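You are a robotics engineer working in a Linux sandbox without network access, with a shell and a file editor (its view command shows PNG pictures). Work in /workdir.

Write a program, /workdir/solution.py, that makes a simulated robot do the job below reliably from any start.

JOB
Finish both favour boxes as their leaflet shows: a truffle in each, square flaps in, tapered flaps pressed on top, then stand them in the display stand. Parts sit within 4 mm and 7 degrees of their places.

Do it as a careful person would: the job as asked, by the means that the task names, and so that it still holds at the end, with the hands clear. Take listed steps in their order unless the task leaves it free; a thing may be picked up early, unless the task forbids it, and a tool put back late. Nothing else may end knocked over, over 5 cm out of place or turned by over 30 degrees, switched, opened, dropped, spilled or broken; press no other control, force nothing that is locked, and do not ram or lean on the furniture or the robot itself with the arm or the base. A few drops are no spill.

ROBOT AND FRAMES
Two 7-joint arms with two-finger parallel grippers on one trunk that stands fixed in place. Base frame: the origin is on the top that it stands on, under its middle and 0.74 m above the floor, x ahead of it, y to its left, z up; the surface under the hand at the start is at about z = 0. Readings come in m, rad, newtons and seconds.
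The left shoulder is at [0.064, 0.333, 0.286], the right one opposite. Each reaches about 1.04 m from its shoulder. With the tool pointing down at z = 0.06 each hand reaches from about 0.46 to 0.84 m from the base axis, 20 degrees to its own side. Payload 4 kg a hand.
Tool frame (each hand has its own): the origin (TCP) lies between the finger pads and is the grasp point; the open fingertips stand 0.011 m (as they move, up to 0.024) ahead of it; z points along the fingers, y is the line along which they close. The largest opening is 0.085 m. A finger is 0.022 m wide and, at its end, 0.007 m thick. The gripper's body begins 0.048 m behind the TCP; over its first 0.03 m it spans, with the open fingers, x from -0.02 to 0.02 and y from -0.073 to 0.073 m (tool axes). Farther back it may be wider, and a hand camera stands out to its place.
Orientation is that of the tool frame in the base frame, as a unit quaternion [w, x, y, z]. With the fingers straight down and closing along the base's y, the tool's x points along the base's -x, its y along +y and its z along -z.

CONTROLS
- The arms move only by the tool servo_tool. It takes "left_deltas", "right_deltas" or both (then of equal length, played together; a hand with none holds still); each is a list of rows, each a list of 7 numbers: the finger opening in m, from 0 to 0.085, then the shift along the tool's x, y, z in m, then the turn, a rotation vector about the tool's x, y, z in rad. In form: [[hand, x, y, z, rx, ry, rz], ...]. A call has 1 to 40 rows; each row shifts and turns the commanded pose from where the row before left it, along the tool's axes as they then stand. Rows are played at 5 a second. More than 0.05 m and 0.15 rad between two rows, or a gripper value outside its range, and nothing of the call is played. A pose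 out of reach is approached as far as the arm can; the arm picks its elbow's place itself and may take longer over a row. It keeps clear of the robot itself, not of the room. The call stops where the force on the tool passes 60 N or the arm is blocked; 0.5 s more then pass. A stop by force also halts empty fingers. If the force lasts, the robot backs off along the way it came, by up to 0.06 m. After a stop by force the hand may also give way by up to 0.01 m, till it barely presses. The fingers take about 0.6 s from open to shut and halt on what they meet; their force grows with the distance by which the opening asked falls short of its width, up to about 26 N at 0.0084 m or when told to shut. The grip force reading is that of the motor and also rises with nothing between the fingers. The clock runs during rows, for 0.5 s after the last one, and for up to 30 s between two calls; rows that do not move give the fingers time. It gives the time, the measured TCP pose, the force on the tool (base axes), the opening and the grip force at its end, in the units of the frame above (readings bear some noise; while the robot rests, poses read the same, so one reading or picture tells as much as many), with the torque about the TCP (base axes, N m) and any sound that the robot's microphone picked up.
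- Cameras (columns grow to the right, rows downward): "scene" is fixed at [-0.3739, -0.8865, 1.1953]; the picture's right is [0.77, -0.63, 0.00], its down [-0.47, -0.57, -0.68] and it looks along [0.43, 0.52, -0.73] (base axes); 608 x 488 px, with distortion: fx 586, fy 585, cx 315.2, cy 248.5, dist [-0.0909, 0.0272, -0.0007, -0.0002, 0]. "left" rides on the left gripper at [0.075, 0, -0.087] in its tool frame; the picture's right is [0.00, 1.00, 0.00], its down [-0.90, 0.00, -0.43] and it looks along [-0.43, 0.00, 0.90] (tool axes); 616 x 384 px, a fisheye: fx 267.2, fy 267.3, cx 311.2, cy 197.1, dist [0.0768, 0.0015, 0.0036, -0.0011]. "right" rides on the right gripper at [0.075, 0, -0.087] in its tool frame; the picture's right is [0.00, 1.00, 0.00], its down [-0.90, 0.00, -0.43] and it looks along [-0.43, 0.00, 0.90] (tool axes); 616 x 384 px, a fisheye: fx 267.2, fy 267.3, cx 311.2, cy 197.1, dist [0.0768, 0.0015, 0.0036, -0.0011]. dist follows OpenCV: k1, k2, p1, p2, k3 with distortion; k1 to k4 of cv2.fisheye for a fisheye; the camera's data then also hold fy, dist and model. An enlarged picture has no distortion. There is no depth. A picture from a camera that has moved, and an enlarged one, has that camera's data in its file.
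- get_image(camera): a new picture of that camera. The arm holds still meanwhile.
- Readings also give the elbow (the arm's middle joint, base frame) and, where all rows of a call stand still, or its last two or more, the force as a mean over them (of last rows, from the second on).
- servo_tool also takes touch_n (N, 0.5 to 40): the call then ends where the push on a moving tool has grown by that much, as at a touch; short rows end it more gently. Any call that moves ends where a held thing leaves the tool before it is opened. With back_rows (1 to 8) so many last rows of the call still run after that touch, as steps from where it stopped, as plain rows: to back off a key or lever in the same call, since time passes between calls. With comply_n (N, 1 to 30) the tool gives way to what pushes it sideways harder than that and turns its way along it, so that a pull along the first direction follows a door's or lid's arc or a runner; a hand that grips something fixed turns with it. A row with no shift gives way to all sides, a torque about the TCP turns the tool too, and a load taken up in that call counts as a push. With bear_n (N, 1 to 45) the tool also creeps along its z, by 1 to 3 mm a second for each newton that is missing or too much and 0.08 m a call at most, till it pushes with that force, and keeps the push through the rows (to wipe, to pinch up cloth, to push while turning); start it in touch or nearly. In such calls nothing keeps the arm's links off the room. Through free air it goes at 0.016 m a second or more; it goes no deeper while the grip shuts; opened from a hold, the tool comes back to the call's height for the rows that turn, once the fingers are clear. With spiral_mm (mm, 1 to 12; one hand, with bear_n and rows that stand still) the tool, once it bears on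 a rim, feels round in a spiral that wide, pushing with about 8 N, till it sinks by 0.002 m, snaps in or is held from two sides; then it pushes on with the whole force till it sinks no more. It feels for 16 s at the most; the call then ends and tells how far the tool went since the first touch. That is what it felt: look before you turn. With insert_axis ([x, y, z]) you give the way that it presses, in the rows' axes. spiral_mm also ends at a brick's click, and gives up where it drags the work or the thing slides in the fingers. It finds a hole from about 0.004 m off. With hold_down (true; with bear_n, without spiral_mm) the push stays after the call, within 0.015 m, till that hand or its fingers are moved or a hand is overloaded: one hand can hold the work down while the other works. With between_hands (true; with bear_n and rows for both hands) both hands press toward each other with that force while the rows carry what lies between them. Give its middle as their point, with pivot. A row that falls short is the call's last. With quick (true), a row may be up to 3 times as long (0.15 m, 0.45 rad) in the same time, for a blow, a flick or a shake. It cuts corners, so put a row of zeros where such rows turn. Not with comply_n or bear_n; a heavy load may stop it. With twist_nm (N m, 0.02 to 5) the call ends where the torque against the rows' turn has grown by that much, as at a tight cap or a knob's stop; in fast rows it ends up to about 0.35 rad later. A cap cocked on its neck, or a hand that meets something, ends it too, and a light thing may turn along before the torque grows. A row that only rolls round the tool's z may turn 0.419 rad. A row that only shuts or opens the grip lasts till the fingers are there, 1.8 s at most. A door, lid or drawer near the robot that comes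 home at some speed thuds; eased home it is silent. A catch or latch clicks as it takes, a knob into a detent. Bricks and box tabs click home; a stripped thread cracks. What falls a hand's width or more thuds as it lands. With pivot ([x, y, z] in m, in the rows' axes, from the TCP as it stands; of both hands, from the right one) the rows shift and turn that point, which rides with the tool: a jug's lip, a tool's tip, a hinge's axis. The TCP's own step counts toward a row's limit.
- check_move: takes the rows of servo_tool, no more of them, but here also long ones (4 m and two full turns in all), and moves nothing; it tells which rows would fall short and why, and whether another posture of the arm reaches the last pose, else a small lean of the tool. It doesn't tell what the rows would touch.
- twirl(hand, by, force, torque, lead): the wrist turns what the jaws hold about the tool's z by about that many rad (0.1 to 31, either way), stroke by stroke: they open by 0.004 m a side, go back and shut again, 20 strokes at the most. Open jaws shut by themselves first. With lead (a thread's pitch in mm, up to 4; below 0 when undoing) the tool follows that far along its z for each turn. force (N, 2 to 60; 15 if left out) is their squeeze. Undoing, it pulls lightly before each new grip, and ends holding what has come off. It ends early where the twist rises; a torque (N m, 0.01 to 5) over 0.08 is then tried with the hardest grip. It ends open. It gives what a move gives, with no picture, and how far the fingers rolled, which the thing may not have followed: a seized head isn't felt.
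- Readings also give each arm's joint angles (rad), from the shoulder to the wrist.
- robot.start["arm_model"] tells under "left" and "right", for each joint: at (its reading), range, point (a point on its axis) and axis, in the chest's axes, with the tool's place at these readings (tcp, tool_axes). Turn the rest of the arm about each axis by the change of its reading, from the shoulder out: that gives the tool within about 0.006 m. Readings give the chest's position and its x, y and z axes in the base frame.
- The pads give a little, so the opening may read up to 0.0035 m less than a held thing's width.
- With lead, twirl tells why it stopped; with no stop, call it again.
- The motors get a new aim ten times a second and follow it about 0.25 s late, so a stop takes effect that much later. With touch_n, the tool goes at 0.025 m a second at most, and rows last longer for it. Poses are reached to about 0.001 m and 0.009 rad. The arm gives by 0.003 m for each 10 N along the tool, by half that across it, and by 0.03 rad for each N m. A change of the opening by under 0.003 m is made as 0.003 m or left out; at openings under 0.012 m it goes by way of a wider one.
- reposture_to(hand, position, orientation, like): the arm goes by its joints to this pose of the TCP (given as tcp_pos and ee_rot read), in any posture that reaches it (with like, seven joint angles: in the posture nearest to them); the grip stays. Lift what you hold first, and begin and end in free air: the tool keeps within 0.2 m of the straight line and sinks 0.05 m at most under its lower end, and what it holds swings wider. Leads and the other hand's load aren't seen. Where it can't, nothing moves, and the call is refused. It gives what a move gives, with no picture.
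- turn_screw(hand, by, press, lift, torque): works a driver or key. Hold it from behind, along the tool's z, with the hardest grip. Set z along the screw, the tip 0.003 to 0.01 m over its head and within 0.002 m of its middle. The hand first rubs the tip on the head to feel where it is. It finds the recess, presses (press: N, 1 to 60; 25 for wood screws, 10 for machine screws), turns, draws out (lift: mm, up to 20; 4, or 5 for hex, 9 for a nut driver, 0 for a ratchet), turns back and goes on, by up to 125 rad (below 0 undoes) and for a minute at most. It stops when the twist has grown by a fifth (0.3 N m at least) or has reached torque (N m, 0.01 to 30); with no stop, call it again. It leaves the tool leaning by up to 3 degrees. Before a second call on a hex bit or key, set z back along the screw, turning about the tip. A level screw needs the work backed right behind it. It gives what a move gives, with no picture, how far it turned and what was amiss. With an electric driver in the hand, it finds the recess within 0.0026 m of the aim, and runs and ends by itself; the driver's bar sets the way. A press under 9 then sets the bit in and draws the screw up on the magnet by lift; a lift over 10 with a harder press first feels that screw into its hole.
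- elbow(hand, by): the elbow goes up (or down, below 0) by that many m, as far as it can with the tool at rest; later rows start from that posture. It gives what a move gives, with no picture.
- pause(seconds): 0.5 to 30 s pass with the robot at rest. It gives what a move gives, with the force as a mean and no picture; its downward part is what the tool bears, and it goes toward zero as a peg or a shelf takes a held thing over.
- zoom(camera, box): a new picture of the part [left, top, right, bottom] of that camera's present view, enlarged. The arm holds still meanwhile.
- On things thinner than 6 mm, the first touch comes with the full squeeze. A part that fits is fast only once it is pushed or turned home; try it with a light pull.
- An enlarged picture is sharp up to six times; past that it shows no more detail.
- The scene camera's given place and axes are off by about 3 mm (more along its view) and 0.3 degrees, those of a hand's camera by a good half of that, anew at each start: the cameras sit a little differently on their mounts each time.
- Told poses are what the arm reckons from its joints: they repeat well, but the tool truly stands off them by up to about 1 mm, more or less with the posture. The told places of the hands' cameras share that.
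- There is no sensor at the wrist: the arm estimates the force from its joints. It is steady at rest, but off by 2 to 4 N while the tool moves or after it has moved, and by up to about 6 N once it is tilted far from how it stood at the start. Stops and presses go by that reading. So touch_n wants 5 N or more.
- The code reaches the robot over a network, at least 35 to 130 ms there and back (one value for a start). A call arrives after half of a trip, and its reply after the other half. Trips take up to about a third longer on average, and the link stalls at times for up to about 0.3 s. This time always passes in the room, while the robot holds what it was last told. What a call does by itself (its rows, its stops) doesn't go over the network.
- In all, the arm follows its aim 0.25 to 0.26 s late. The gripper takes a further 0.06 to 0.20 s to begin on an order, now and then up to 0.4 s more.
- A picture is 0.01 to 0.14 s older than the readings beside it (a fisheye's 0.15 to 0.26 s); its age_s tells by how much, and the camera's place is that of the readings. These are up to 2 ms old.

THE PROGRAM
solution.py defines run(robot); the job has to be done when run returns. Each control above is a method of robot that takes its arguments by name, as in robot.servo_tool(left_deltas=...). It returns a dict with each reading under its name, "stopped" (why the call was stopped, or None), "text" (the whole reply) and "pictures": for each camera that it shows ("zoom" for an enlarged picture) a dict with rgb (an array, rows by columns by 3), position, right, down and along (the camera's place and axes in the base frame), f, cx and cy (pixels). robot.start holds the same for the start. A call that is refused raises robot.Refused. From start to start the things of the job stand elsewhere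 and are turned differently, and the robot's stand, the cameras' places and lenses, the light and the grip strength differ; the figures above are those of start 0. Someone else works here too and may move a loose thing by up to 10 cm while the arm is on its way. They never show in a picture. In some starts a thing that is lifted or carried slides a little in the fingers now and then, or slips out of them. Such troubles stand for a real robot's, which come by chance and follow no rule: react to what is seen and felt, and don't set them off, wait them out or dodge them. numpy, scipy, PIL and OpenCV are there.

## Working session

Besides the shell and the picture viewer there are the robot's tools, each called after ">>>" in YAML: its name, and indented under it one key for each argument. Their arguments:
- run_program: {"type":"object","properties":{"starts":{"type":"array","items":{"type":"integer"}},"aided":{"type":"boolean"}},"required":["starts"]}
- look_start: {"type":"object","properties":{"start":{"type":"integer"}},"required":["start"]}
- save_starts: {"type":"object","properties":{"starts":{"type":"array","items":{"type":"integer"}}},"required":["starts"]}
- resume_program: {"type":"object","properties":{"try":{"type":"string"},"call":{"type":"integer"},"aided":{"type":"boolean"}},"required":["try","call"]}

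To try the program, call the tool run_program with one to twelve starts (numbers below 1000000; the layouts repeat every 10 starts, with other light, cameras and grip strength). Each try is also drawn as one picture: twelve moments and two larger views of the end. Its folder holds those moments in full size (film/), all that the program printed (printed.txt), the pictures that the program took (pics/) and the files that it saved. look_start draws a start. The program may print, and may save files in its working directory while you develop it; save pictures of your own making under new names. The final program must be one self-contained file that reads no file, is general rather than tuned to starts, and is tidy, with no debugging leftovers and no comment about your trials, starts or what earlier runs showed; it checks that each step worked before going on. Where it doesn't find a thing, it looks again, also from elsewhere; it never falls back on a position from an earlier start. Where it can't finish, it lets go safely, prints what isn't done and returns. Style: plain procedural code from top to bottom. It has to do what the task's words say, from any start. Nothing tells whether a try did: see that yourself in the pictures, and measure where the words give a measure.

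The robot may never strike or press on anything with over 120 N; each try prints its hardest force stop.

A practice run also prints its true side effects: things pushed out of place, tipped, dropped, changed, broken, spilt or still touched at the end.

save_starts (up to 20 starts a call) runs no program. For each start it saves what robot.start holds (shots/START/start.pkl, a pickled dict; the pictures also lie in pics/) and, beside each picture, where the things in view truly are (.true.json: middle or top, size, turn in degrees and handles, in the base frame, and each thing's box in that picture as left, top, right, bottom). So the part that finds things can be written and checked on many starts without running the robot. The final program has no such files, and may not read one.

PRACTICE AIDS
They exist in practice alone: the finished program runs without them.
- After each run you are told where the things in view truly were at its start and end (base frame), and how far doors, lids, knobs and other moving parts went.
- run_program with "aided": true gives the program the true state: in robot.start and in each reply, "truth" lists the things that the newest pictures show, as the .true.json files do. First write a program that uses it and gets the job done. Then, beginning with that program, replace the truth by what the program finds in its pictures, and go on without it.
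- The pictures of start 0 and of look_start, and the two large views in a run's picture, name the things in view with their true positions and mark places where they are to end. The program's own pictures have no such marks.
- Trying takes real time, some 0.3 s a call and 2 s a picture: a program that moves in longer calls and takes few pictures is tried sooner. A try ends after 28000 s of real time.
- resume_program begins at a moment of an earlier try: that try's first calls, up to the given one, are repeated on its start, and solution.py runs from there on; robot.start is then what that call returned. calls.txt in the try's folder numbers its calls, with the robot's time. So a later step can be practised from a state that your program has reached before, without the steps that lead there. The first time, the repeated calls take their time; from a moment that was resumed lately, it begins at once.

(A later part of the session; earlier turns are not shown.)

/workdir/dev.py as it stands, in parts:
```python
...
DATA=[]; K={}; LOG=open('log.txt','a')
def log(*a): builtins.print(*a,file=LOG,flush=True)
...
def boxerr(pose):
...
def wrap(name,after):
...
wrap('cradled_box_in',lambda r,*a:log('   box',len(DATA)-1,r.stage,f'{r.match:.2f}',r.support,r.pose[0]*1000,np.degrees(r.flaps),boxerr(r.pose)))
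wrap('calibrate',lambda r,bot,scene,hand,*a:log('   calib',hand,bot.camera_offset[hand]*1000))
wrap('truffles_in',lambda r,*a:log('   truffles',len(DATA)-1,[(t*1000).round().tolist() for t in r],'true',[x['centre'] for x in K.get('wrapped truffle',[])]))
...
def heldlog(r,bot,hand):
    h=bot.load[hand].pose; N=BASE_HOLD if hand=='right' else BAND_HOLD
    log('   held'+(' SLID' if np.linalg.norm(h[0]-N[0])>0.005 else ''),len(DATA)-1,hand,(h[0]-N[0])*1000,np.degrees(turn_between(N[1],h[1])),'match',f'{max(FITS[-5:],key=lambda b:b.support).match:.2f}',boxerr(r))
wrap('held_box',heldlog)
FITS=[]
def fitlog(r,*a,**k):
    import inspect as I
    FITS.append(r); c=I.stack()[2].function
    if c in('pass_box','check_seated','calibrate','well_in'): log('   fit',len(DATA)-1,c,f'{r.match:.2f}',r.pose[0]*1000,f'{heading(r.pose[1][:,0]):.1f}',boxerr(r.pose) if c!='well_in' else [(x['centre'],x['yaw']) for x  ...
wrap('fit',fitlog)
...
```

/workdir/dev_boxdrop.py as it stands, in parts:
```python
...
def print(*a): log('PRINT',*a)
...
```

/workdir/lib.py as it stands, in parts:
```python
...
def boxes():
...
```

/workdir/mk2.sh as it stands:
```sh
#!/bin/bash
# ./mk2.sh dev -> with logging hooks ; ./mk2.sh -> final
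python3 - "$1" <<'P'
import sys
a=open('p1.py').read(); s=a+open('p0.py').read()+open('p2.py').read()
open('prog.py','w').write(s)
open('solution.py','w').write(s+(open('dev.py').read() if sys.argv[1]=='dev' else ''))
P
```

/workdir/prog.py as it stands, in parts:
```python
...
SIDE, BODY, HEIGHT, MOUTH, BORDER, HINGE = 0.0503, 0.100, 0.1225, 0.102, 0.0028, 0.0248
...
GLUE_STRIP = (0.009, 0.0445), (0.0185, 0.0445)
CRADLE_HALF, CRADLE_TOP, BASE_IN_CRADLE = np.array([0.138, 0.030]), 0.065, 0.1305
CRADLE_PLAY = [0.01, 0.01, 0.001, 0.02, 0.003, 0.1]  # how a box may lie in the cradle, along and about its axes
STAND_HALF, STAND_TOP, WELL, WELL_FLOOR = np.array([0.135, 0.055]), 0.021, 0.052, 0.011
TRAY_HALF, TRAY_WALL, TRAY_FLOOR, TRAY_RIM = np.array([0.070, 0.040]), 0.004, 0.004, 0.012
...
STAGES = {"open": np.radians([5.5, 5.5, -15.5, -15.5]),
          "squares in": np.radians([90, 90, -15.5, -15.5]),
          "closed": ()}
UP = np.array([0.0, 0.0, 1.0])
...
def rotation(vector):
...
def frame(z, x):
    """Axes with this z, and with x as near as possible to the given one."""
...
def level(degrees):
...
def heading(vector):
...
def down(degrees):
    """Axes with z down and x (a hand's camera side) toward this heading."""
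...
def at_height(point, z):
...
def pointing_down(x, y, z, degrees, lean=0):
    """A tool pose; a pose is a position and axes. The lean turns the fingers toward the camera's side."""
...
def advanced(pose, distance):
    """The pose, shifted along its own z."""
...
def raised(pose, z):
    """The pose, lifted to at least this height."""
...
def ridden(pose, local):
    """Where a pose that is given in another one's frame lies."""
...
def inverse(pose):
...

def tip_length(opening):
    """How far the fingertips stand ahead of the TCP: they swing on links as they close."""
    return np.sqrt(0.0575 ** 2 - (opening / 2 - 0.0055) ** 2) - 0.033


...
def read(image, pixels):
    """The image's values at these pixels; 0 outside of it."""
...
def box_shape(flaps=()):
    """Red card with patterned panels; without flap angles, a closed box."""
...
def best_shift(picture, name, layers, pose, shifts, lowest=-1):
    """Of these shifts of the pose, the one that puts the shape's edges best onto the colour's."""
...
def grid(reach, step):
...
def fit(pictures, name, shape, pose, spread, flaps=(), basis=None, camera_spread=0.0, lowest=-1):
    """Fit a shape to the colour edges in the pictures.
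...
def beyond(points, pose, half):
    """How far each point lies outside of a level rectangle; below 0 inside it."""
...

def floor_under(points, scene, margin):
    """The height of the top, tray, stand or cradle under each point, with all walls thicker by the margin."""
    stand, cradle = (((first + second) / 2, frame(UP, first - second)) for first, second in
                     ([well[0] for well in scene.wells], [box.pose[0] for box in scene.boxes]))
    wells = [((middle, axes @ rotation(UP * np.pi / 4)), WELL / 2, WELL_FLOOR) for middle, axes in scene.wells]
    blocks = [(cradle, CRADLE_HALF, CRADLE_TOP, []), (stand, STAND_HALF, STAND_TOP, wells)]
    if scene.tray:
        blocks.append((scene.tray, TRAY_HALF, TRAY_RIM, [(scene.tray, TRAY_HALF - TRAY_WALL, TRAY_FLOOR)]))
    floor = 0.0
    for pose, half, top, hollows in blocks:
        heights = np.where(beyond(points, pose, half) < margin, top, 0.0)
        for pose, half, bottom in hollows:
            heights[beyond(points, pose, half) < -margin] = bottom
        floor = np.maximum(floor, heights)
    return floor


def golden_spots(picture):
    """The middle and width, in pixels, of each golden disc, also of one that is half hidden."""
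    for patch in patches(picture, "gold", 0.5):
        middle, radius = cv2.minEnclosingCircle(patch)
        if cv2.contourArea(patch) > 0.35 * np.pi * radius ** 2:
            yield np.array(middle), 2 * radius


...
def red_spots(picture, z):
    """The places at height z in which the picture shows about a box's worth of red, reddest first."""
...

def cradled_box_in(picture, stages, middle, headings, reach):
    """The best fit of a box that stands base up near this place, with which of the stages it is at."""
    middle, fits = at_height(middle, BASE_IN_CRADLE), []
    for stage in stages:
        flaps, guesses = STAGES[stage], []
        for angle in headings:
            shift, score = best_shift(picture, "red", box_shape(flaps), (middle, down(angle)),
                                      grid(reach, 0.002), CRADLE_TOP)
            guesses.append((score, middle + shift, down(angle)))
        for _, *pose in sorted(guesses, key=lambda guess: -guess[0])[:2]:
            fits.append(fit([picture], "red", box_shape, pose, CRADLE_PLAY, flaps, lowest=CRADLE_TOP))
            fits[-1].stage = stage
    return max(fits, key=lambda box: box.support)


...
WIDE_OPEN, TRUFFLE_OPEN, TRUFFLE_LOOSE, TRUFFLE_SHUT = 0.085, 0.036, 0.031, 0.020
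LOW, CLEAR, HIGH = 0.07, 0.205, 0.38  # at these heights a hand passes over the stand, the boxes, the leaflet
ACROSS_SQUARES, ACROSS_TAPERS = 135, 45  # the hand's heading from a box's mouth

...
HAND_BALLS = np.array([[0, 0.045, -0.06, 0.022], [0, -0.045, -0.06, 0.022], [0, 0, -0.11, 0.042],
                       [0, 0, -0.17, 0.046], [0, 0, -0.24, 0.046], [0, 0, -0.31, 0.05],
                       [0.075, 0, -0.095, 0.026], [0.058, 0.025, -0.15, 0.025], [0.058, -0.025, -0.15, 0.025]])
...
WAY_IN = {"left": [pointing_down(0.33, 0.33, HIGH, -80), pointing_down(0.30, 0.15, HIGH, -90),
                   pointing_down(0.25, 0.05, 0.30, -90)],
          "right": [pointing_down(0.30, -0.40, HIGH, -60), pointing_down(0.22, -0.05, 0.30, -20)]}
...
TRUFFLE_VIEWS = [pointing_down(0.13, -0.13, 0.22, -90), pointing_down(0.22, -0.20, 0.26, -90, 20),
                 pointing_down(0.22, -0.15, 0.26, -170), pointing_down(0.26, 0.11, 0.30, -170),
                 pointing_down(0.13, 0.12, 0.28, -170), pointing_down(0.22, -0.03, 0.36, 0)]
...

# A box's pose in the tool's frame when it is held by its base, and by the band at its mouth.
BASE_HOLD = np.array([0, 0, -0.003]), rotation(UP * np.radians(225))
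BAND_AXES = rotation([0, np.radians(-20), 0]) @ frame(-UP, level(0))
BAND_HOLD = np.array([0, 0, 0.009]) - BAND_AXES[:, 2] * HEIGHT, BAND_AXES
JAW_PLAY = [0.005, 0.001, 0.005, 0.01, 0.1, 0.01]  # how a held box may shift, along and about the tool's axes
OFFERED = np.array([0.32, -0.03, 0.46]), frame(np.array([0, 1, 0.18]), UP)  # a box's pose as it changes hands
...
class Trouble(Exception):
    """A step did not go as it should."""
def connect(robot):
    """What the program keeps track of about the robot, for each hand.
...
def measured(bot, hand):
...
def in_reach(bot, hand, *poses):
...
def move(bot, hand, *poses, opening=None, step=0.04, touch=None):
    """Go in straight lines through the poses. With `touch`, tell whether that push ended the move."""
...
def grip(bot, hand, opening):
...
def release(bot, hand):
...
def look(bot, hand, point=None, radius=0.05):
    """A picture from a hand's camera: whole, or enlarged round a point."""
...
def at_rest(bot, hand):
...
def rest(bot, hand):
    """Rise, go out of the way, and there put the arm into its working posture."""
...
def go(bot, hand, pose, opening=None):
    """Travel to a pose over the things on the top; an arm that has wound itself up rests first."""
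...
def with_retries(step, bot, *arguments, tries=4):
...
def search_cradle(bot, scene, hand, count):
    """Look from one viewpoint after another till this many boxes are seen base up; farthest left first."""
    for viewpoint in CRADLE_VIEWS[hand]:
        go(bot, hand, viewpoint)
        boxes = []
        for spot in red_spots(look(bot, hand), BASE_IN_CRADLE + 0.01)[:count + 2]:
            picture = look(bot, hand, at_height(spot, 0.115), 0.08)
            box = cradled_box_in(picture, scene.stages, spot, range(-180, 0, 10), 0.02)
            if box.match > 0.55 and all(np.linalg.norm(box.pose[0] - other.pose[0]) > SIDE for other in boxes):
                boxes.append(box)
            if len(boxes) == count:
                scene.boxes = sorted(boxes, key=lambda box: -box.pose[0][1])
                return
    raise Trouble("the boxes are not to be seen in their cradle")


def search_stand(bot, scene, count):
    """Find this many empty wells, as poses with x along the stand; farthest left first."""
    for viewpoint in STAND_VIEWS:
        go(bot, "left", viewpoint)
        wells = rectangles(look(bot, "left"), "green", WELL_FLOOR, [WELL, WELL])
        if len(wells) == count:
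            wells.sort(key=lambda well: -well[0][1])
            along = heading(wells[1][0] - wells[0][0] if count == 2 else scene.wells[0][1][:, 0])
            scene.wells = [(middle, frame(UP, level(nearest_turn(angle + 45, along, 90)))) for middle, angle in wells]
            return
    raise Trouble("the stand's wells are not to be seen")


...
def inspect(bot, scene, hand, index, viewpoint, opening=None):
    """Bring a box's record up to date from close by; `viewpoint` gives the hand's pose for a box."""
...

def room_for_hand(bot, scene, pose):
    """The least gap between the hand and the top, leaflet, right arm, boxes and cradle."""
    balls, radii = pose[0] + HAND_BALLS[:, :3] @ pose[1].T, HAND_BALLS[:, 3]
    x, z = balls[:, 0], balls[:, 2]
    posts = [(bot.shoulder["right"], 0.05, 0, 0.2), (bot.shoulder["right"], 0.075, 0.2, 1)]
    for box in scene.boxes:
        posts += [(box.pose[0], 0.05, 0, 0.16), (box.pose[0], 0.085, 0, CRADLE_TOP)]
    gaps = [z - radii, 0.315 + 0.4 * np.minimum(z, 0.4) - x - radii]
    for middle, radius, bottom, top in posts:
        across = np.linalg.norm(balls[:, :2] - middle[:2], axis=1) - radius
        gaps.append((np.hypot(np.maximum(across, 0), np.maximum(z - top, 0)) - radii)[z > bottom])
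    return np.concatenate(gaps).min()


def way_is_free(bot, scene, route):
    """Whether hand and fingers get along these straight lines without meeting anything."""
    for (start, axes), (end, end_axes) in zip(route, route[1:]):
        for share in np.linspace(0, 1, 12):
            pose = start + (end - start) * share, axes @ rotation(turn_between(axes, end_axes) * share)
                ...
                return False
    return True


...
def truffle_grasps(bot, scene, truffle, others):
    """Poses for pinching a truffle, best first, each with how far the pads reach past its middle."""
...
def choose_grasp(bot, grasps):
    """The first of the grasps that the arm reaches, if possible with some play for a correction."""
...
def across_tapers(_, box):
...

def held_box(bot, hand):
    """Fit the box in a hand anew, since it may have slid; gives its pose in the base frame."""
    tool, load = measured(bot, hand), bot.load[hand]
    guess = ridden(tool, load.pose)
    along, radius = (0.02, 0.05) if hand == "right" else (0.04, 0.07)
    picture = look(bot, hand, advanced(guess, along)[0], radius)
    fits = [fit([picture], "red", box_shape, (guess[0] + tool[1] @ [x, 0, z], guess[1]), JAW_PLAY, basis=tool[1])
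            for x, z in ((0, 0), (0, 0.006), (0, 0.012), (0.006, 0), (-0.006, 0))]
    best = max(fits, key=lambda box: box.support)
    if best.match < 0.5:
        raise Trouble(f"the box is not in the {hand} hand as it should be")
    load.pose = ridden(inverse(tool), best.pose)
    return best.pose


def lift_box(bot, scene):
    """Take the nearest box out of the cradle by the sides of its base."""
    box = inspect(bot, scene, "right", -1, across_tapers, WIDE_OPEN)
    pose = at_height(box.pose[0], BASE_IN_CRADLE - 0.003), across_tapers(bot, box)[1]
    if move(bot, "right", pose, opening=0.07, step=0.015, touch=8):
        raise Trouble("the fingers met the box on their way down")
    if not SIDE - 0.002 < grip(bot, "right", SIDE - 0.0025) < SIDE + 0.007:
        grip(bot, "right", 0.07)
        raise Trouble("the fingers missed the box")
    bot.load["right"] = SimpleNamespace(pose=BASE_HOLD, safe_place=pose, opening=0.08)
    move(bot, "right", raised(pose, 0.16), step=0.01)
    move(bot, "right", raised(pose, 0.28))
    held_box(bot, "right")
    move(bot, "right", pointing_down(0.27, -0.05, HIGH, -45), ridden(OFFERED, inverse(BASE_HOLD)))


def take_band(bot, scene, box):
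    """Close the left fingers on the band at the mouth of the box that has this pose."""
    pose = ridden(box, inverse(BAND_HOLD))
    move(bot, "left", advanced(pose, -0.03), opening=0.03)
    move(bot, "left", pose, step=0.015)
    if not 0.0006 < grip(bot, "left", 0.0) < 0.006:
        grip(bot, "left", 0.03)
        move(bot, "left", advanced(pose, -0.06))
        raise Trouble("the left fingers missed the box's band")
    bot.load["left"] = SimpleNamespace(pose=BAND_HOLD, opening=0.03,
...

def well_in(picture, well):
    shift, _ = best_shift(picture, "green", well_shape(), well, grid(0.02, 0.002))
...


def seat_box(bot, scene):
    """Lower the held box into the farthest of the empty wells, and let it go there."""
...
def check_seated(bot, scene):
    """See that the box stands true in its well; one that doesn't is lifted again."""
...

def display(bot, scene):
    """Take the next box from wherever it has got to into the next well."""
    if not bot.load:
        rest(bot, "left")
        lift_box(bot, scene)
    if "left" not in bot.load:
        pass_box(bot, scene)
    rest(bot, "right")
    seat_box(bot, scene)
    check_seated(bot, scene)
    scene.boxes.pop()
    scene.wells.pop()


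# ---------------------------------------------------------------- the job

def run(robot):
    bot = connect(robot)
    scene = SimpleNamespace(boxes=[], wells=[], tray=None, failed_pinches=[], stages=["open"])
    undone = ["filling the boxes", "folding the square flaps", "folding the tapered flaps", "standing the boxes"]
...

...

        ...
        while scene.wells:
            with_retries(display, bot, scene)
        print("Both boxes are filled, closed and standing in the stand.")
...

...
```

```bash
cd /workdir && python3 - <<'P'
s=open('p1.py').read()
old=s[s.index('def floor_under'):s.index('def golden_spots')]
new='''def between(first, second):
    """The level pose midway between two places, with x along them."""
    return (first + second) / 2, frame(UP, first - second)


def floor_under(points, scene, margin):
    """The height of the top, tray, stand or cradle under each point, with all walls thicker by the margin."""
    wells = [((middle, axes @ rotation(UP * np.pi / 4)), WELL / 2, WELL_FLOOR) for middle, axes in scene.wells]
    blocks = [(scene.cradle, CRADLE_HALF, CRADLE_TOP, []), (scene.stand, STAND_HALF, STAND_TOP, wells)]
    if scene.tray:
        blocks.append((scene.tray, TRAY_HALF, TRAY_RIM, [(scene.tray, TRAY_HALF - TRAY_WALL, TRAY_FLOOR)]))
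    floor = 0.0
    for pose, half, top, hollows in blocks:
        heights = np.where(beyond(points, pose, half) < margin, top, 0.0)
        for pose, half, bottom in hollows:
            heights[beyond(points, pose, half) < -margin] = bottom
        floor = np.maximum(floor, heights)
    return floor


'''
s=s.replace(old,new); open('p1.py','w').write(s)
s=open('p2.py').read()
s=s.replace('''                scene.boxes = sorted(boxes, key=lambda box: -box.pose[0][1])
                return
''','''                scene.boxes = sorted(boxes, key=lambda box: -box.pose[0][1])
                if count == 2:
                    scene.cradle = between(boxes[0].pose[0], boxes[1].pose[0])
                return
''')
s=s.replace('''            along = heading(wells[1][0] - wells[0][0] if count == 2 else scene.wells[0][1][:, 0])
''','''            if count == 2:
                scene.stand = between(wells[1][0], wells[0][0])
            along = heading(scene.stand[1][:, 0])
''')
old=s[s.index('def room_for_hand'):s.index('def way_is_free')]
new='''def room_for_hand(bot, scene, pose):
    """The least gap between the hand and the top, leaflet, cradle, arms' columns and boxes."""
    balls, radii = pose[0] + HAND_BALLS[:, :3] @ pose[1].T, HAND_BALLS[:, 3]
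    x, z = balls[:, 0], balls[:, 2]
    gaps = [z - radii, LEAFLET_FOOT + 0.4 * np.minimum(z, 0.4) - x - radii,
            np.hypot(np.maximum(beyond(balls, scene.cradle, CRADLE_HALF), 0), np.maximum(z - CRADLE_TOP, 0)) - radii]
    posts = [(bot.shoulder["right"], 0.05, 0, 0.2), (bot.shoulder["right"], 0.075, 0.2, 1)]
    for middle, radius, bottom, top in posts + [(box.pose[0], 0.05, 0, 0.16) for box in scene.boxes]:
        across = np.linalg.norm(balls[:, :2] - middle[:2], axis=1) - radius
        gaps.append((np.hypot(np.maximum(across, 0), np.maximum(z - top, 0)) - radii)[z > bottom])
    return np.concatenate(gaps).min()


'''
new=new.replace("cradle, arms' columns and boxes","cradle, right arm and boxes")
s=s.replace(old,new)
s=s.replace('''scene = SimpleNamespace(boxes=[], wells=[], tray=None, failed_pinches=[], stages=["open"])''','''scene = SimpleNamespace(boxes=[], wells=[], cradle=None, stand=None, tray=None, failed_pinches=[], stages=["open"])''')
open('p2.py','w').write(s)
s=open('p0.py').read()
s=s.replace('''ACROSS_SQUARES, ACROSS_TAPERS =''','''LEAFLET_FOOT = 0.315  # the leaflet stands beyond this x and leans away
ACROSS_SQUARES, ACROSS_TAPERS =''')
open('p0.py','w').write(s)
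P
./mk2.sh; cat > e7.py <<'P'


# ---- reach map for truffles
def run(robot):
    bot=connect(robot); out=open('log.txt','w')
    P=lambda *a:__import__('builtins').print(*a,file=out,flush=True)
    scene = SimpleNamespace(boxes=[], wells=[], tray=None, failed_pinches=[], stages=["open"])
    rest(bot,'right'); rest(bot,'left')
    search_stand(bot,scene,2); search_cradle(bot,scene,'left',2)
    go(bot,'left',TRUFFLE_VIEWS[0],TRUFFLE_OPEN)
    real=bot.robot; cnt=[0]
    class C:
        def check_move(s,**k):
            cnt[0]+=1
            if cnt[0]>70: raise Trouble('many')
            return real.check_move(**k)
    bot.robot=C()
    for y in (-0.1,-0.02,0.05,0.115,0.18,0.23,0.28,0.33):
        line=f'{y*1000:.0f}: '
        for x in (0.157,0.175,0.2,0.24,0.28,0.30,0.32):
            t=np.array([x,y,0.011]); cnt[0]=0
            t[2]+=floor_under(t[None],scene,0)[0]
            g=truffle_grasps(bot,scene,t,[])
            try:
                pose,d=choose_grasp(bot,g); r=f'd{d*1000:.0f} h{heading(pose[1][:,0]):.0f} l{np.degrees(np.arcsin(pose[1][2,0])):.0f}'
            except Trouble as e: r='FAIL'
            line+=f'{x*1000:.0f} n{len(g)} c{cnt[0]} {r} | '
        P(line)
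P
cat prog.py e7.py > solution.py
```

```text
(no output)
```

>>> run_program:
  starts: [0]
  aided: true

```text
start 0: the program ran to its end; ended at 134 s after 485 calls; force stops 0; side effects: none; picture: runs/028_start0/film.png
truly, at the start (base frame, m): display stand middle [0.209, -0.188, 0.011], turned -84.0 degrees; favour box middle [0.11, 0.181, 0.07], turned -87.0 degrees; wrapped truffle middle [0.079, -0.161, 0.015], turned -96.0 degrees; favour box middle [0.116, 0.051, 0.07], turned -87.0 degrees; wrapped truffle middle [0.041, -0.249, 0.015], turned 18.0 degrees; folded cream t-shirt middle [0.312, -0.655, 0.031], turned -89.0 degrees; folded cream t-shirt middle [0.315, -0.651, 0.01], turned -91.0 degrees; favour box leaflet middle [0.412, 0.061, 0.133], turned -89.0 degrees; second favour box back square flap middle [0.135, 0.035, 0.143], turned to 6.0 degrees (shut 90.0, open 6.0); second favour box back tapered flap middle [0.136, 0.072, 0.143], turned to -15.0 degrees (shut 90.0, open -15.0); second favour box front tapered flap middle [0.098, 0.03, 0.144], turned to -16.0 degrees (shut 90.0, open -16.0); second favour box front square flap middle [0.1, 0.067, 0.144], turned to 5.0 degrees (shut 90.0, open 5.0); first favour box back square flap middle [0.129, 0.165, 0.143], turned to 6.0 degrees (shut 90.0, open 6.0); first favour box front tapered flap middle [0.093, 0.16, 0.144], turned to -16.0 degrees (shut 90.0, open -16.0); first favour box back tapered flap middle [0.131, 0.202, 0.143], turned to -15.0 degrees (shut 90.0, open -15.0); first favour box front square flap middle [0.094, 0.197, 0.144], turned to 5.0 degrees (shut 90.0, open 5.0)
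truly, at the end (base frame, m): display stand middle [0.209, -0.188, 0.011], turned -84.0 degrees; favour box middle [0.11, 0.181, 0.07], turned -87.0 degrees; wrapped truffle middle [0.079, -0.161, 0.015], turned -96.0 degrees; favour box middle [0.116, 0.051, 0.07], turned -87.0 degrees; wrapped truffle middle [0.041, -0.249, 0.015], turned 18.0 degrees; second favour box front tapered flap middle [0.098, 0.03, 0.144], turned to -16.0 degrees (shut 90.0, open -16.0); second favour box back square flap middle [0.135, 0.035, 0.143], turned to 6.0 degrees (shut 90.0, open 6.0); second favour box front square flap middle [0.1, 0.067, 0.144], turned to 5.0 degrees (shut 90.0, open 5.0); second favour box back tapered flap middle [0.136, 0.072, 0.143], turned to -15.0 degrees (shut 90.0, open -15.0); truffle tray middle [0.059, -0.193, 0.006], turned -84.0 degrees; first favour box front tapered flap middle [0.093, 0.16, 0.144], turned to -16.0 degrees (shut 90.0, open -16.0); first favour box back square flap middle [0.129, 0.165, 0.143], turned to 6.0 degrees (shut 90.0, open 6.0); box cradle middle [0.112, 0.116, 0.029], turned -87.0 degrees; folded cream t-shirt middle [0.312, -0.655, 0.031], turned -89.0 degrees; first favour box front square flap middle [0.094, 0.197, 0.144], turned to 5.0 degrees (shut 90.0, open 5.0); first favour box back tapered flap middle [0.131, 0.202, 0.143], turned to -15.0 degrees (shut 90.0, open -15.0)
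truly, parts that move: second favour box back square flap turns from 90 (shut) to 6 (open) degrees: 6 at the start, 6 to 6 on the way, 6 at the end; second favour box back tapered flap turns from 90 (shut) to -15 (open) degrees: -15 at the start, -15 to -15 on the way, -15 at the end; second favour box front tapered flap turns from 90 (shut) to -16 (open) degrees: -16 at the start, -16 to -16 on the way, -16 at the end; second favour box front square flap turns from 90 (shut) to 5 (open) degrees: 5 at the start, 5 to 5 on the way, 5 at the end; first favour box back square flap turns from 90 (shut) to 6 (open) degrees: 6 at the start, 6 to 6 on the way, 6 at the end; first favour box front tapered flap turns from 90 (shut) to -16 (open) degrees: -16 at the start, -16 to -16 on the way, -16 at the end; first favour box back tapered flap turns from 90 (shut) to -15 (open) degrees: -15 at the start, -15 to -15 on the way, -15 at the end; first favour box front square flap turns from 90 (shut) to 5 (open) degrees: 5 at the start, 5 to 5 on the way, 5 at the end
```

```bash
cd /workdir && cp final_v1.py solution.py && cat runs/028_start0/log.txt
```

```text
-100: 157 n220 c1 d8 h-90 l0 | 175 n218 c1 d8 h-90 l0 | 200 n218 c1 d0 h-90 l0 | 240 n201 c1 d8 h-90 l0 | 280 n75 c1 d8 h-150 l0 | 300 n72 c1 d8 h-180 l0 | 320 n41 c1 d7 h-180 l-15 | 
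-20: 157 n22 c1 d3 h-30 l-15 | 175 n41 c1 d7 h-45 l-15 | 200 n83 c1 d8 h-15 l-5 | 240 n159 c1 d8 h-90 l0 | 280 n113 c1 d8 h-150 l0 | 300 n70 c1 d8 h-180 l0 | 320 n41 c1 d7 h-180 l-15 | 
50: 157 n4 c1 d2 h0 l-30 | 175 n21 c1 d7 h0 l-25 | 200 n40 c1 d7 h0 l-15 | 240 n112 c1 d8 h-45 l0 | 280 n93 c1 d8 h-150 l0 | 300 n53 c1 d8 h-180 l0 | 320 n31 c1 d8 h-180 l-10 | 
115: 157 n11 c1 d3 h0 l-30 | 175 n14 c1 d7 h0 l-25 | 200 n44 c1 d8 h0 l-10 | 240 n123 c1 d8 h-90 l0 | 280 n92 c1 d8 h-150 l0 | 300 n53 c1 d8 h-180 l0 | 320 n28 c1 d7 h-180 l-15 | 
180: 157 n14 c1 d5 h0 l-30 | 175 n25 c1 d7 h0 l-25 | 200 n49 c1 d7 h-30 l-15 | 240 n122 c1 d8 h-45 l0 | 280 n95 c1 d8 h-150 l0 | 300 n52 c1 d8 h-180 l0 | 320 n30 c1 d8 h-180 l-10 | 
230: 157 n17 c1 d4 h15 l-25 | 175 n31 c2 d7 h15 l-25 | 200 n60 c3 d7 h-15 l-15 | 240 n139 c8 d8 h-60 l-5 | 280 n101 c1 d8 h-150 l0 | 300 n59 c1 d8 h-180 l0 | 320 n32 c6 d8 h-180 l-5 | 
280: 157 n92 c16 d7 h-150 l30 | 175 n110 c21 d7 h-165 l25 | 200 n151 c21 d7 h-30 l-15 | 240 n166 c39 d8 h-45 l-10 | 280 n117 c6 d8 h-165 l5 | 300 n68 c1 d8 h-180 l0 | 320 n40 c11 d8 h-180 l-5 | 
330: 157 n211 c71 FAIL | 175 n207 c71 FAIL | 200 n215 c71 FAIL | 240 n199 c62 d7 h-120 l15 | 280 n132 c6 d8 h-165 l5 | 300 n77 c1 d8 h-180 l0 | 320 n46 c18 d8 h-180 l-5 | 
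```

```bash
cd /workdir && python3 - <<'P'
s=open('p1.py').read()
s=s.replace('''CRADLE_HALF, CRADLE_TOP, BASE_IN_CRADLE =''','''RESTING_FACES = [0, 1, 0.29], [1, 1, -0.155], [-1, 1, -0.155], [0, 0, -1]  # which ways of a loose box can face down
LOOSE_PLAY = [0.01, 0.01, 0.01, 0.1, 0.1, 0.1]
CRADLE_HALF, CRADLE_TOP, BASE_IN_CRADLE =''')
s=s.replace('''def tip_length(opening):''','''def turned_toward(pose, way):
    """A box looks the same after a half turn: of its two poses, the one whose x lies nearer to this way."""
    return pose if pose[1][:, 0] @ way > 0 else (pose[0], pose[1] * [-1, -1, 1])


def tip_length(opening):''')
old=s[s.index('def cradled_box_in'):]
new='''def best_box(picture, poses, shifts, spread, count, flaps=(), lowest=-1):
    """Shift each pose to where a box suits the picture, fit this many of the likeliest, and give the best fit."""
    guesses = []
    for position, axes in poses:
        shift, score = best_shift(picture, "red", box_shape(flaps), (position, axes), shifts, lowest)
        guesses.append((score, position + shift, axes))
    fits = [fit([picture], "red", box_shape, pose, spread, flaps, lowest=lowest)
            for _, *pose in sorted(guesses, key=lambda guess: -guess[0])[:count]]
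    return max(fits, key=lambda box: box.support)


def cradled_box_in(picture, stages, middle, headings, reach):
    """The best fit of a box that stands base up near this place, with which of the stages it is at."""
    poses, fits = [(at_height(middle, BASE_IN_CRADLE), down(angle)) for angle in headings], []
    for stage in stages:
        fits.append(best_box(picture, poses, grid(reach, 0.002), CRADLE_PLAY, 2, STAGES[stage], CRADLE_TOP))
        fits[-1].stage = stage
    return max(fits, key=lambda box: box.support)


def loose_box_in(picture, scene, middle):
    """The best fit of a closed box that lies or stands near this place."""
    floor, poses = min(floor_under(middle[None], scene, 0)[0], STAND_TOP), []
    for face in map(unit, RESTING_FACES):
        height = floor + SIDE / np.sqrt(2) * np.abs(face[:2]).max()
        for angle in range(0, 360, 10):
            axes = down(angle) @ frame(face, np.array([0.01, 0, 1])).T
            poses.append((at_height(middle - axes[:, 2] * HEIGHT * 0.65, height), axes))
    return best_box(picture, poses, grid(0.051, 0.003), LOOSE_PLAY, 6)
'''
s=s.replace(old,new); open('p1.py','w').write(s)

s=open('p0.py').read()
s=s.replace("BAND_HOLD = np.array([0, 0, 0.009])","BAND_HOLD = np.array([0, 0, 0.006])")
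s=s.replace('''
# A box's pose in the tool's frame when it is held by its base, and by the band at its mouth.
BASE_HOLD = np.array([0, 0, -0.003]), rotation(UP * np.radians(225))
''','''FALL_VIEWS = [pointing_down(0.22, -0.03, 0.33, 0), pointing_down(0.22, -0.20, 0.33, 0),
              pointing_down(0.22, 0.12, 0.33, 30)]
MID_TURN = pointing_down(0.22, -0.05, 0.33, 60)  # from here the right wrist can make a half turn either way

# A box's pose in the tool's frame when it is held by its base, and by the band at its mouth.
BASE_HOLD = np.array([0, 0, -0.003]), rotation(UP * np.radians(225))
''')
open('p0.py','w').write(s)

s=open('p2.py').read()
s=s.replace('''    for middle, radius, bottom, top in posts + [(box.pose[0], 0.05, 0, 0.16) for box in scene.boxes]:
''','''    posts += [(middle, 0.05, 0, 0.16) for middle in [box.pose[0] for box in scene.boxes] + scene.displayed]
    for middle, radius, bottom, top in posts:
''')
old=s[s.index('def held_box'):s.index('def well_in')]
new='''def held_box(bot, hand):
    """Fit the box in a hand anew, since it may have slid; gives its pose in the base frame."""
    tool, load = measured(bot, hand), bot.load[hand]
    guess = ridden(tool, load.pose)
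    along, radius = (0.02, 0.05) if load.pose[1][2, 2] > 0.9 else (0.04, 0.07)
    picture = look(bot, hand, advanced(guess, along)[0], radius)
    fits = [fit([picture], "red", box_shape, (guess[0] + tool[1] @ [x, 0, z], guess[1]), JAW_PLAY, basis=tool[1])
            for x, z in ((0, 0), (0, 0.006), (0, 0.012), (0.006, 0), (-0.006, 0))]
    best = max(fits, key=lambda box: box.support)
    if best.match < 0.5:
        raise Trouble(f"the box is not in the {hand} hand as it should be")
    load.pose = ridden(inverse(tool), best.pose)
    return best.pose


def take_base(bot, pose, span, hold, offer):
    """Close the right fingers across a base that is this wide, and lift; `offer` is the way to the other hand."""
    if move(bot, "right", pose, opening=min(span + 0.02, WIDE_OPEN), step=0.015, touch=8):
        move(bot, "right", advanced(pose, -0.06))
        raise Trouble("the fingers met something on their way down")
    if not span - 0.002 < grip(bot, "right", span - 0.0025) < span + 0.009:
        grip(bot, "right", WIDE_OPEN)
        raise Trouble("the fingers missed the box")
    bot.load["right"] = SimpleNamespace(pose=hold, offer=offer, safe_place=pose, opening=WIDE_OPEN)
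    move(bot, "right", (pose[0] + 0.033 * UP, pose[1]), step=0.01)


def lift_box(bot, scene):
    """Take the nearest box out of the cradle by the sides of its base."""
    box = inspect(bot, scene, "right", -1, across_tapers, WIDE_OPEN)
    pose = at_height(box.pose[0], BASE_IN_CRADLE - 0.003), across_tapers(bot, box)[1]
    offer = [pointing_down(0.27, -0.05, HIGH, -45), ridden(OFFERED, inverse(BASE_HOLD))]
    take_base(bot, pose, SIDE, BASE_HOLD, offer)
    scene.boxes.pop()


def take_band(bot, scene, box):
    """Close the left fingers on the band at the mouth of the box that has this pose."""
    pose = ridden(box, inverse(BAND_HOLD))
    move(bot, "left", advanced(pose, -0.035), opening=0.03)
    move(bot, "left", pose, step=0.015)
    if not 0.0006 < grip(bot, "left", 0.0) < 0.006:
        grip(bot, "left", 0.03)
        move(bot, "left", advanced(pose, -0.06))
        raise Trouble("the left fingers missed the box's band")
    bot.load["left"] = SimpleNamespace(pose=BAND_HOLD, opening=0.03,
                                       safe_place=ridden(scene.wells[-1], inverse(BAND_HOLD)))


def search_fallen(bot, scene):
    """A picture of the box that has left the hands, and its pose; None if it is back in the cradle."""
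    for viewpoint in FALL_VIEWS:
        go(bot, "right", viewpoint, WIDE_OPEN)
        for spot in red_spots(look(bot, "right"), 0.03)[:4]:
            picture = look(bot, "right", spot, 0.11)
            box = loose_box_in(picture, scene, spot)
            if box.match > 0.5 and all(np.linalg.norm(box.pose[0] - middle) > SIDE for middle in scene.displayed):
                return picture, box.pose
    search_cradle(bot, scene, "right", len(scene.wells))
    return None


def lying_grasp(bot, scene, box):
    """A pose that straddles a lying box's base, across the corners or sides that lie level, and their span."""
    position, axes = box
    angle = min((0, 45, 135), key=lambda angle: abs(axes[2] @ level(angle)))
    across, span = axes @ level(angle), SIDE if angle else SIDE * np.sqrt(2)
    for lean in (0, 15, -15, 30, -30):
        tool = frame(across * across[2] - UP, axes[:, 2]) @ rotation([0, np.radians(lean), 0])
        pose = advanced((position + 0.009 * axes[:, 2], tool), 0.01 - tip_length(span))
        room = min(room_for_hand(bot, scene, advanced(pose, -back)) for back in (0, 0.06, 0.12))
        if room > 0.003 and in_reach(bot, "right", MID_TURN, raised(advanced(pose, -0.12), CLEAR), pose):
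            return pose, span
    raise Trouble("the fallen box is out of reach")


def pick_up_box(bot, scene, picture, box):
    """Take up a box that has fallen: by its band if it stands upright, else by its base."""
    if box[1][2, 2] > 0.9:
        rest(bot, "right")
        box = turned_toward(box, level(-90))
        go(bot, "left", advanced(ridden(box, inverse(BAND_HOLD)), -0.06), 0.03)
        take_band(bot, scene, box)
        move(bot, "left", raised(bot.aim["left"], 0.22), step=0.015)
        return
    above = advanced(lying_grasp(bot, scene, box)[0], -0.12)
    move(bot, "right", MID_TURN, raised(above, CLEAR), above)
    seen = fit([picture, look(bot, "right", advanced(box, 0.05)[0], 0.08)], "red", box_shape, box, LOOSE_PLAY)
    if seen.match < 0.4:
        raise Trouble("the fallen box is not where it was seen")
    pose, span = lying_grasp(bot, scene, seen.pose)
    hold = ridden(inverse(pose), seen.pose)
    axes = frame(OFFERED[1][:, 2], -UP) @ frame(hold[1][:, 2], UP).T
    move(bot, "right", advanced(pose, -0.06))
    take_base(bot, pose, span, hold, [MID_TURN, (OFFERED[0] - axes @ hold[0], axes)])


def pass_box(bot, scene):
    """Hold the box out with the right hand, and take it into the left one."""
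    load = bot.load["right"]
    move(bot, "right", raised(bot.aim["right"], 0.28))
    move(bot, "right", *load.offer)
    del load.offer[:-1]
    box = turned_toward(held_box(bot, "right"), [0.9, 0, 0.4])
    route = WAY_IN["left"][:1] if at_rest(bot, "left") else []
    move(bot, "left", *route, advanced(ridden(box, inverse(BAND_HOLD)), -0.065), opening=0.04)
    box = turned_toward(held_box(bot, "right"), box[1][:, 0])
    seen = fit([look(bot, "left", advanced(box, 0.08)[0], 0.08)], "red", box_shape, box,
               [0.002, 0.003, 0.001, 0.02, 0.01, 0.02])
    take_band(bot, scene, seen.pose if seen.match > 0.5 else box)
    release(bot, "right")
    move(bot, "right", advanced(bot.aim["right"], -0.06))
    move(bot, "right", WAY_IN["right"][0])


'''
s=s.replace(old,new)
old=s[s.index('def display'):s.index('# ---------------------------------------------------------------- the job')]
new='''def display(bot, scene):
    """Take the next box from wherever it has got to into the next well."""
    if not bot.load:
        rest(bot, "left")
        fallen = len(scene.boxes) < len(scene.wells) and search_fallen(bot, scene)
        if fallen:
            pick_up_box(bot, scene, *fallen)
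        else:
            lift_box(bot, scene)
    if "left" not in bot.load:
        pass_box(bot, scene)
    rest(bot, "right")
    seat_box(bot, scene)
    check_seated(bot, scene)
    scene.displayed.append(scene.wells.pop()[0])


'''
s=s.replace(old,new)
s=s.replace('''    scene = SimpleNamespace(boxes=[], wells=[], cradle=None, stand=None, tray=None, failed_pinches=[], stages=["open"])
''','''    scene = SimpleNamespace(cradle=None, stand=None, tray=None, boxes=[], stages=["open"], wells=[], displayed=[],
                            failed_pinches=[])
''')
s=s.replace("with_retries(display, bot, scene)","with_retries(display, bot, scene, tries=6)")
open('p2.py','w').write(s)

s=open('dev.py').read()
s=s.replace("wrap('calibrate'","wrap('loose_box_in',lambda r,*a:log('   loose',len(DATA)-1,a[2]*1000,f'{r.match:.2f}',r.support,r.pose[0]*1000,f'tilt {np.degrees(np.arccos(r.pose[1][2,2])):.0f} h {heading(r.pose[1][:,2]):.0f}',boxerr(r.pose)[:70],[(x['centre'],x['tilt']) for x in K['favour box']]))\nwrap('calibrate'")
s=s.replace("if c in('pass_box',","if c in('pick_up_box','pass_box',")
s=s.replace("N=BASE_HOLD if hand=='right' else BAND_HOLD","N=bot.load[hand].__dict__.setdefault('first',HOLD0[0] if hand=='right' else BAND_HOLD)")
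s=s.replace("wrap('held_box',heldlog)","wrap('held_box',heldlog)\nHOLD0=[None]\nwrap('take_base',lambda r,bot,pose,span,hold,offer:HOLD0.__setitem__(0,hold))")
open('dev.py','w').write(s)
s=open('dev_boxdrop.py').read()
s=s.replace("'max':1","'max':2")
open('dev_boxdrop.py','w').write(s)
P
./mk2.sh dev; cat dev_boxdrop.py >> solution.py; awk 'length>120{print FILENAME": "FNR": "length}' p0.py p1.py p2.py; python3 - <<'P'
from prog import *
from dv import load
import time
D=[x for x in load('027_start75') if x['tag']=='display']
scene=SimpleNamespace(cradle=(np.array([.11,.11,0]),frame(UP,level(90))),stand=(np.array([.226,-.173,0]),frame(UP,level(90))),tray=None,wells=[])
p=D[1]['pic']
for spot in red_spots(p,0.03)[:4]:
    t=time.time(); b=loose_box_in(p,scene,spot); print(spot,b.match,b.support,advanced(b.pose,0.061)[0],np.degrees(np.arccos(b.pose[1][2,2])),time.time()-t)
P
```

```text
[0.208 0.034 0.03 ] 0.548 72 [0.24373717 0.06044368 0.01138017] 105.21898469035914 4.629422187805176
[0.288 0.05  0.03 ] 0.27674418604651163 -192 [0.34499696 0.05084072 0.04201333] 80.09022140640529 4.75074315071106
[ 0.216 -0.25   0.03 ] 0.43956043956043955 -66 [ 0.23205172 -0.24565632  0.07737843] 6.753361441640766 4.51696252822876
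```

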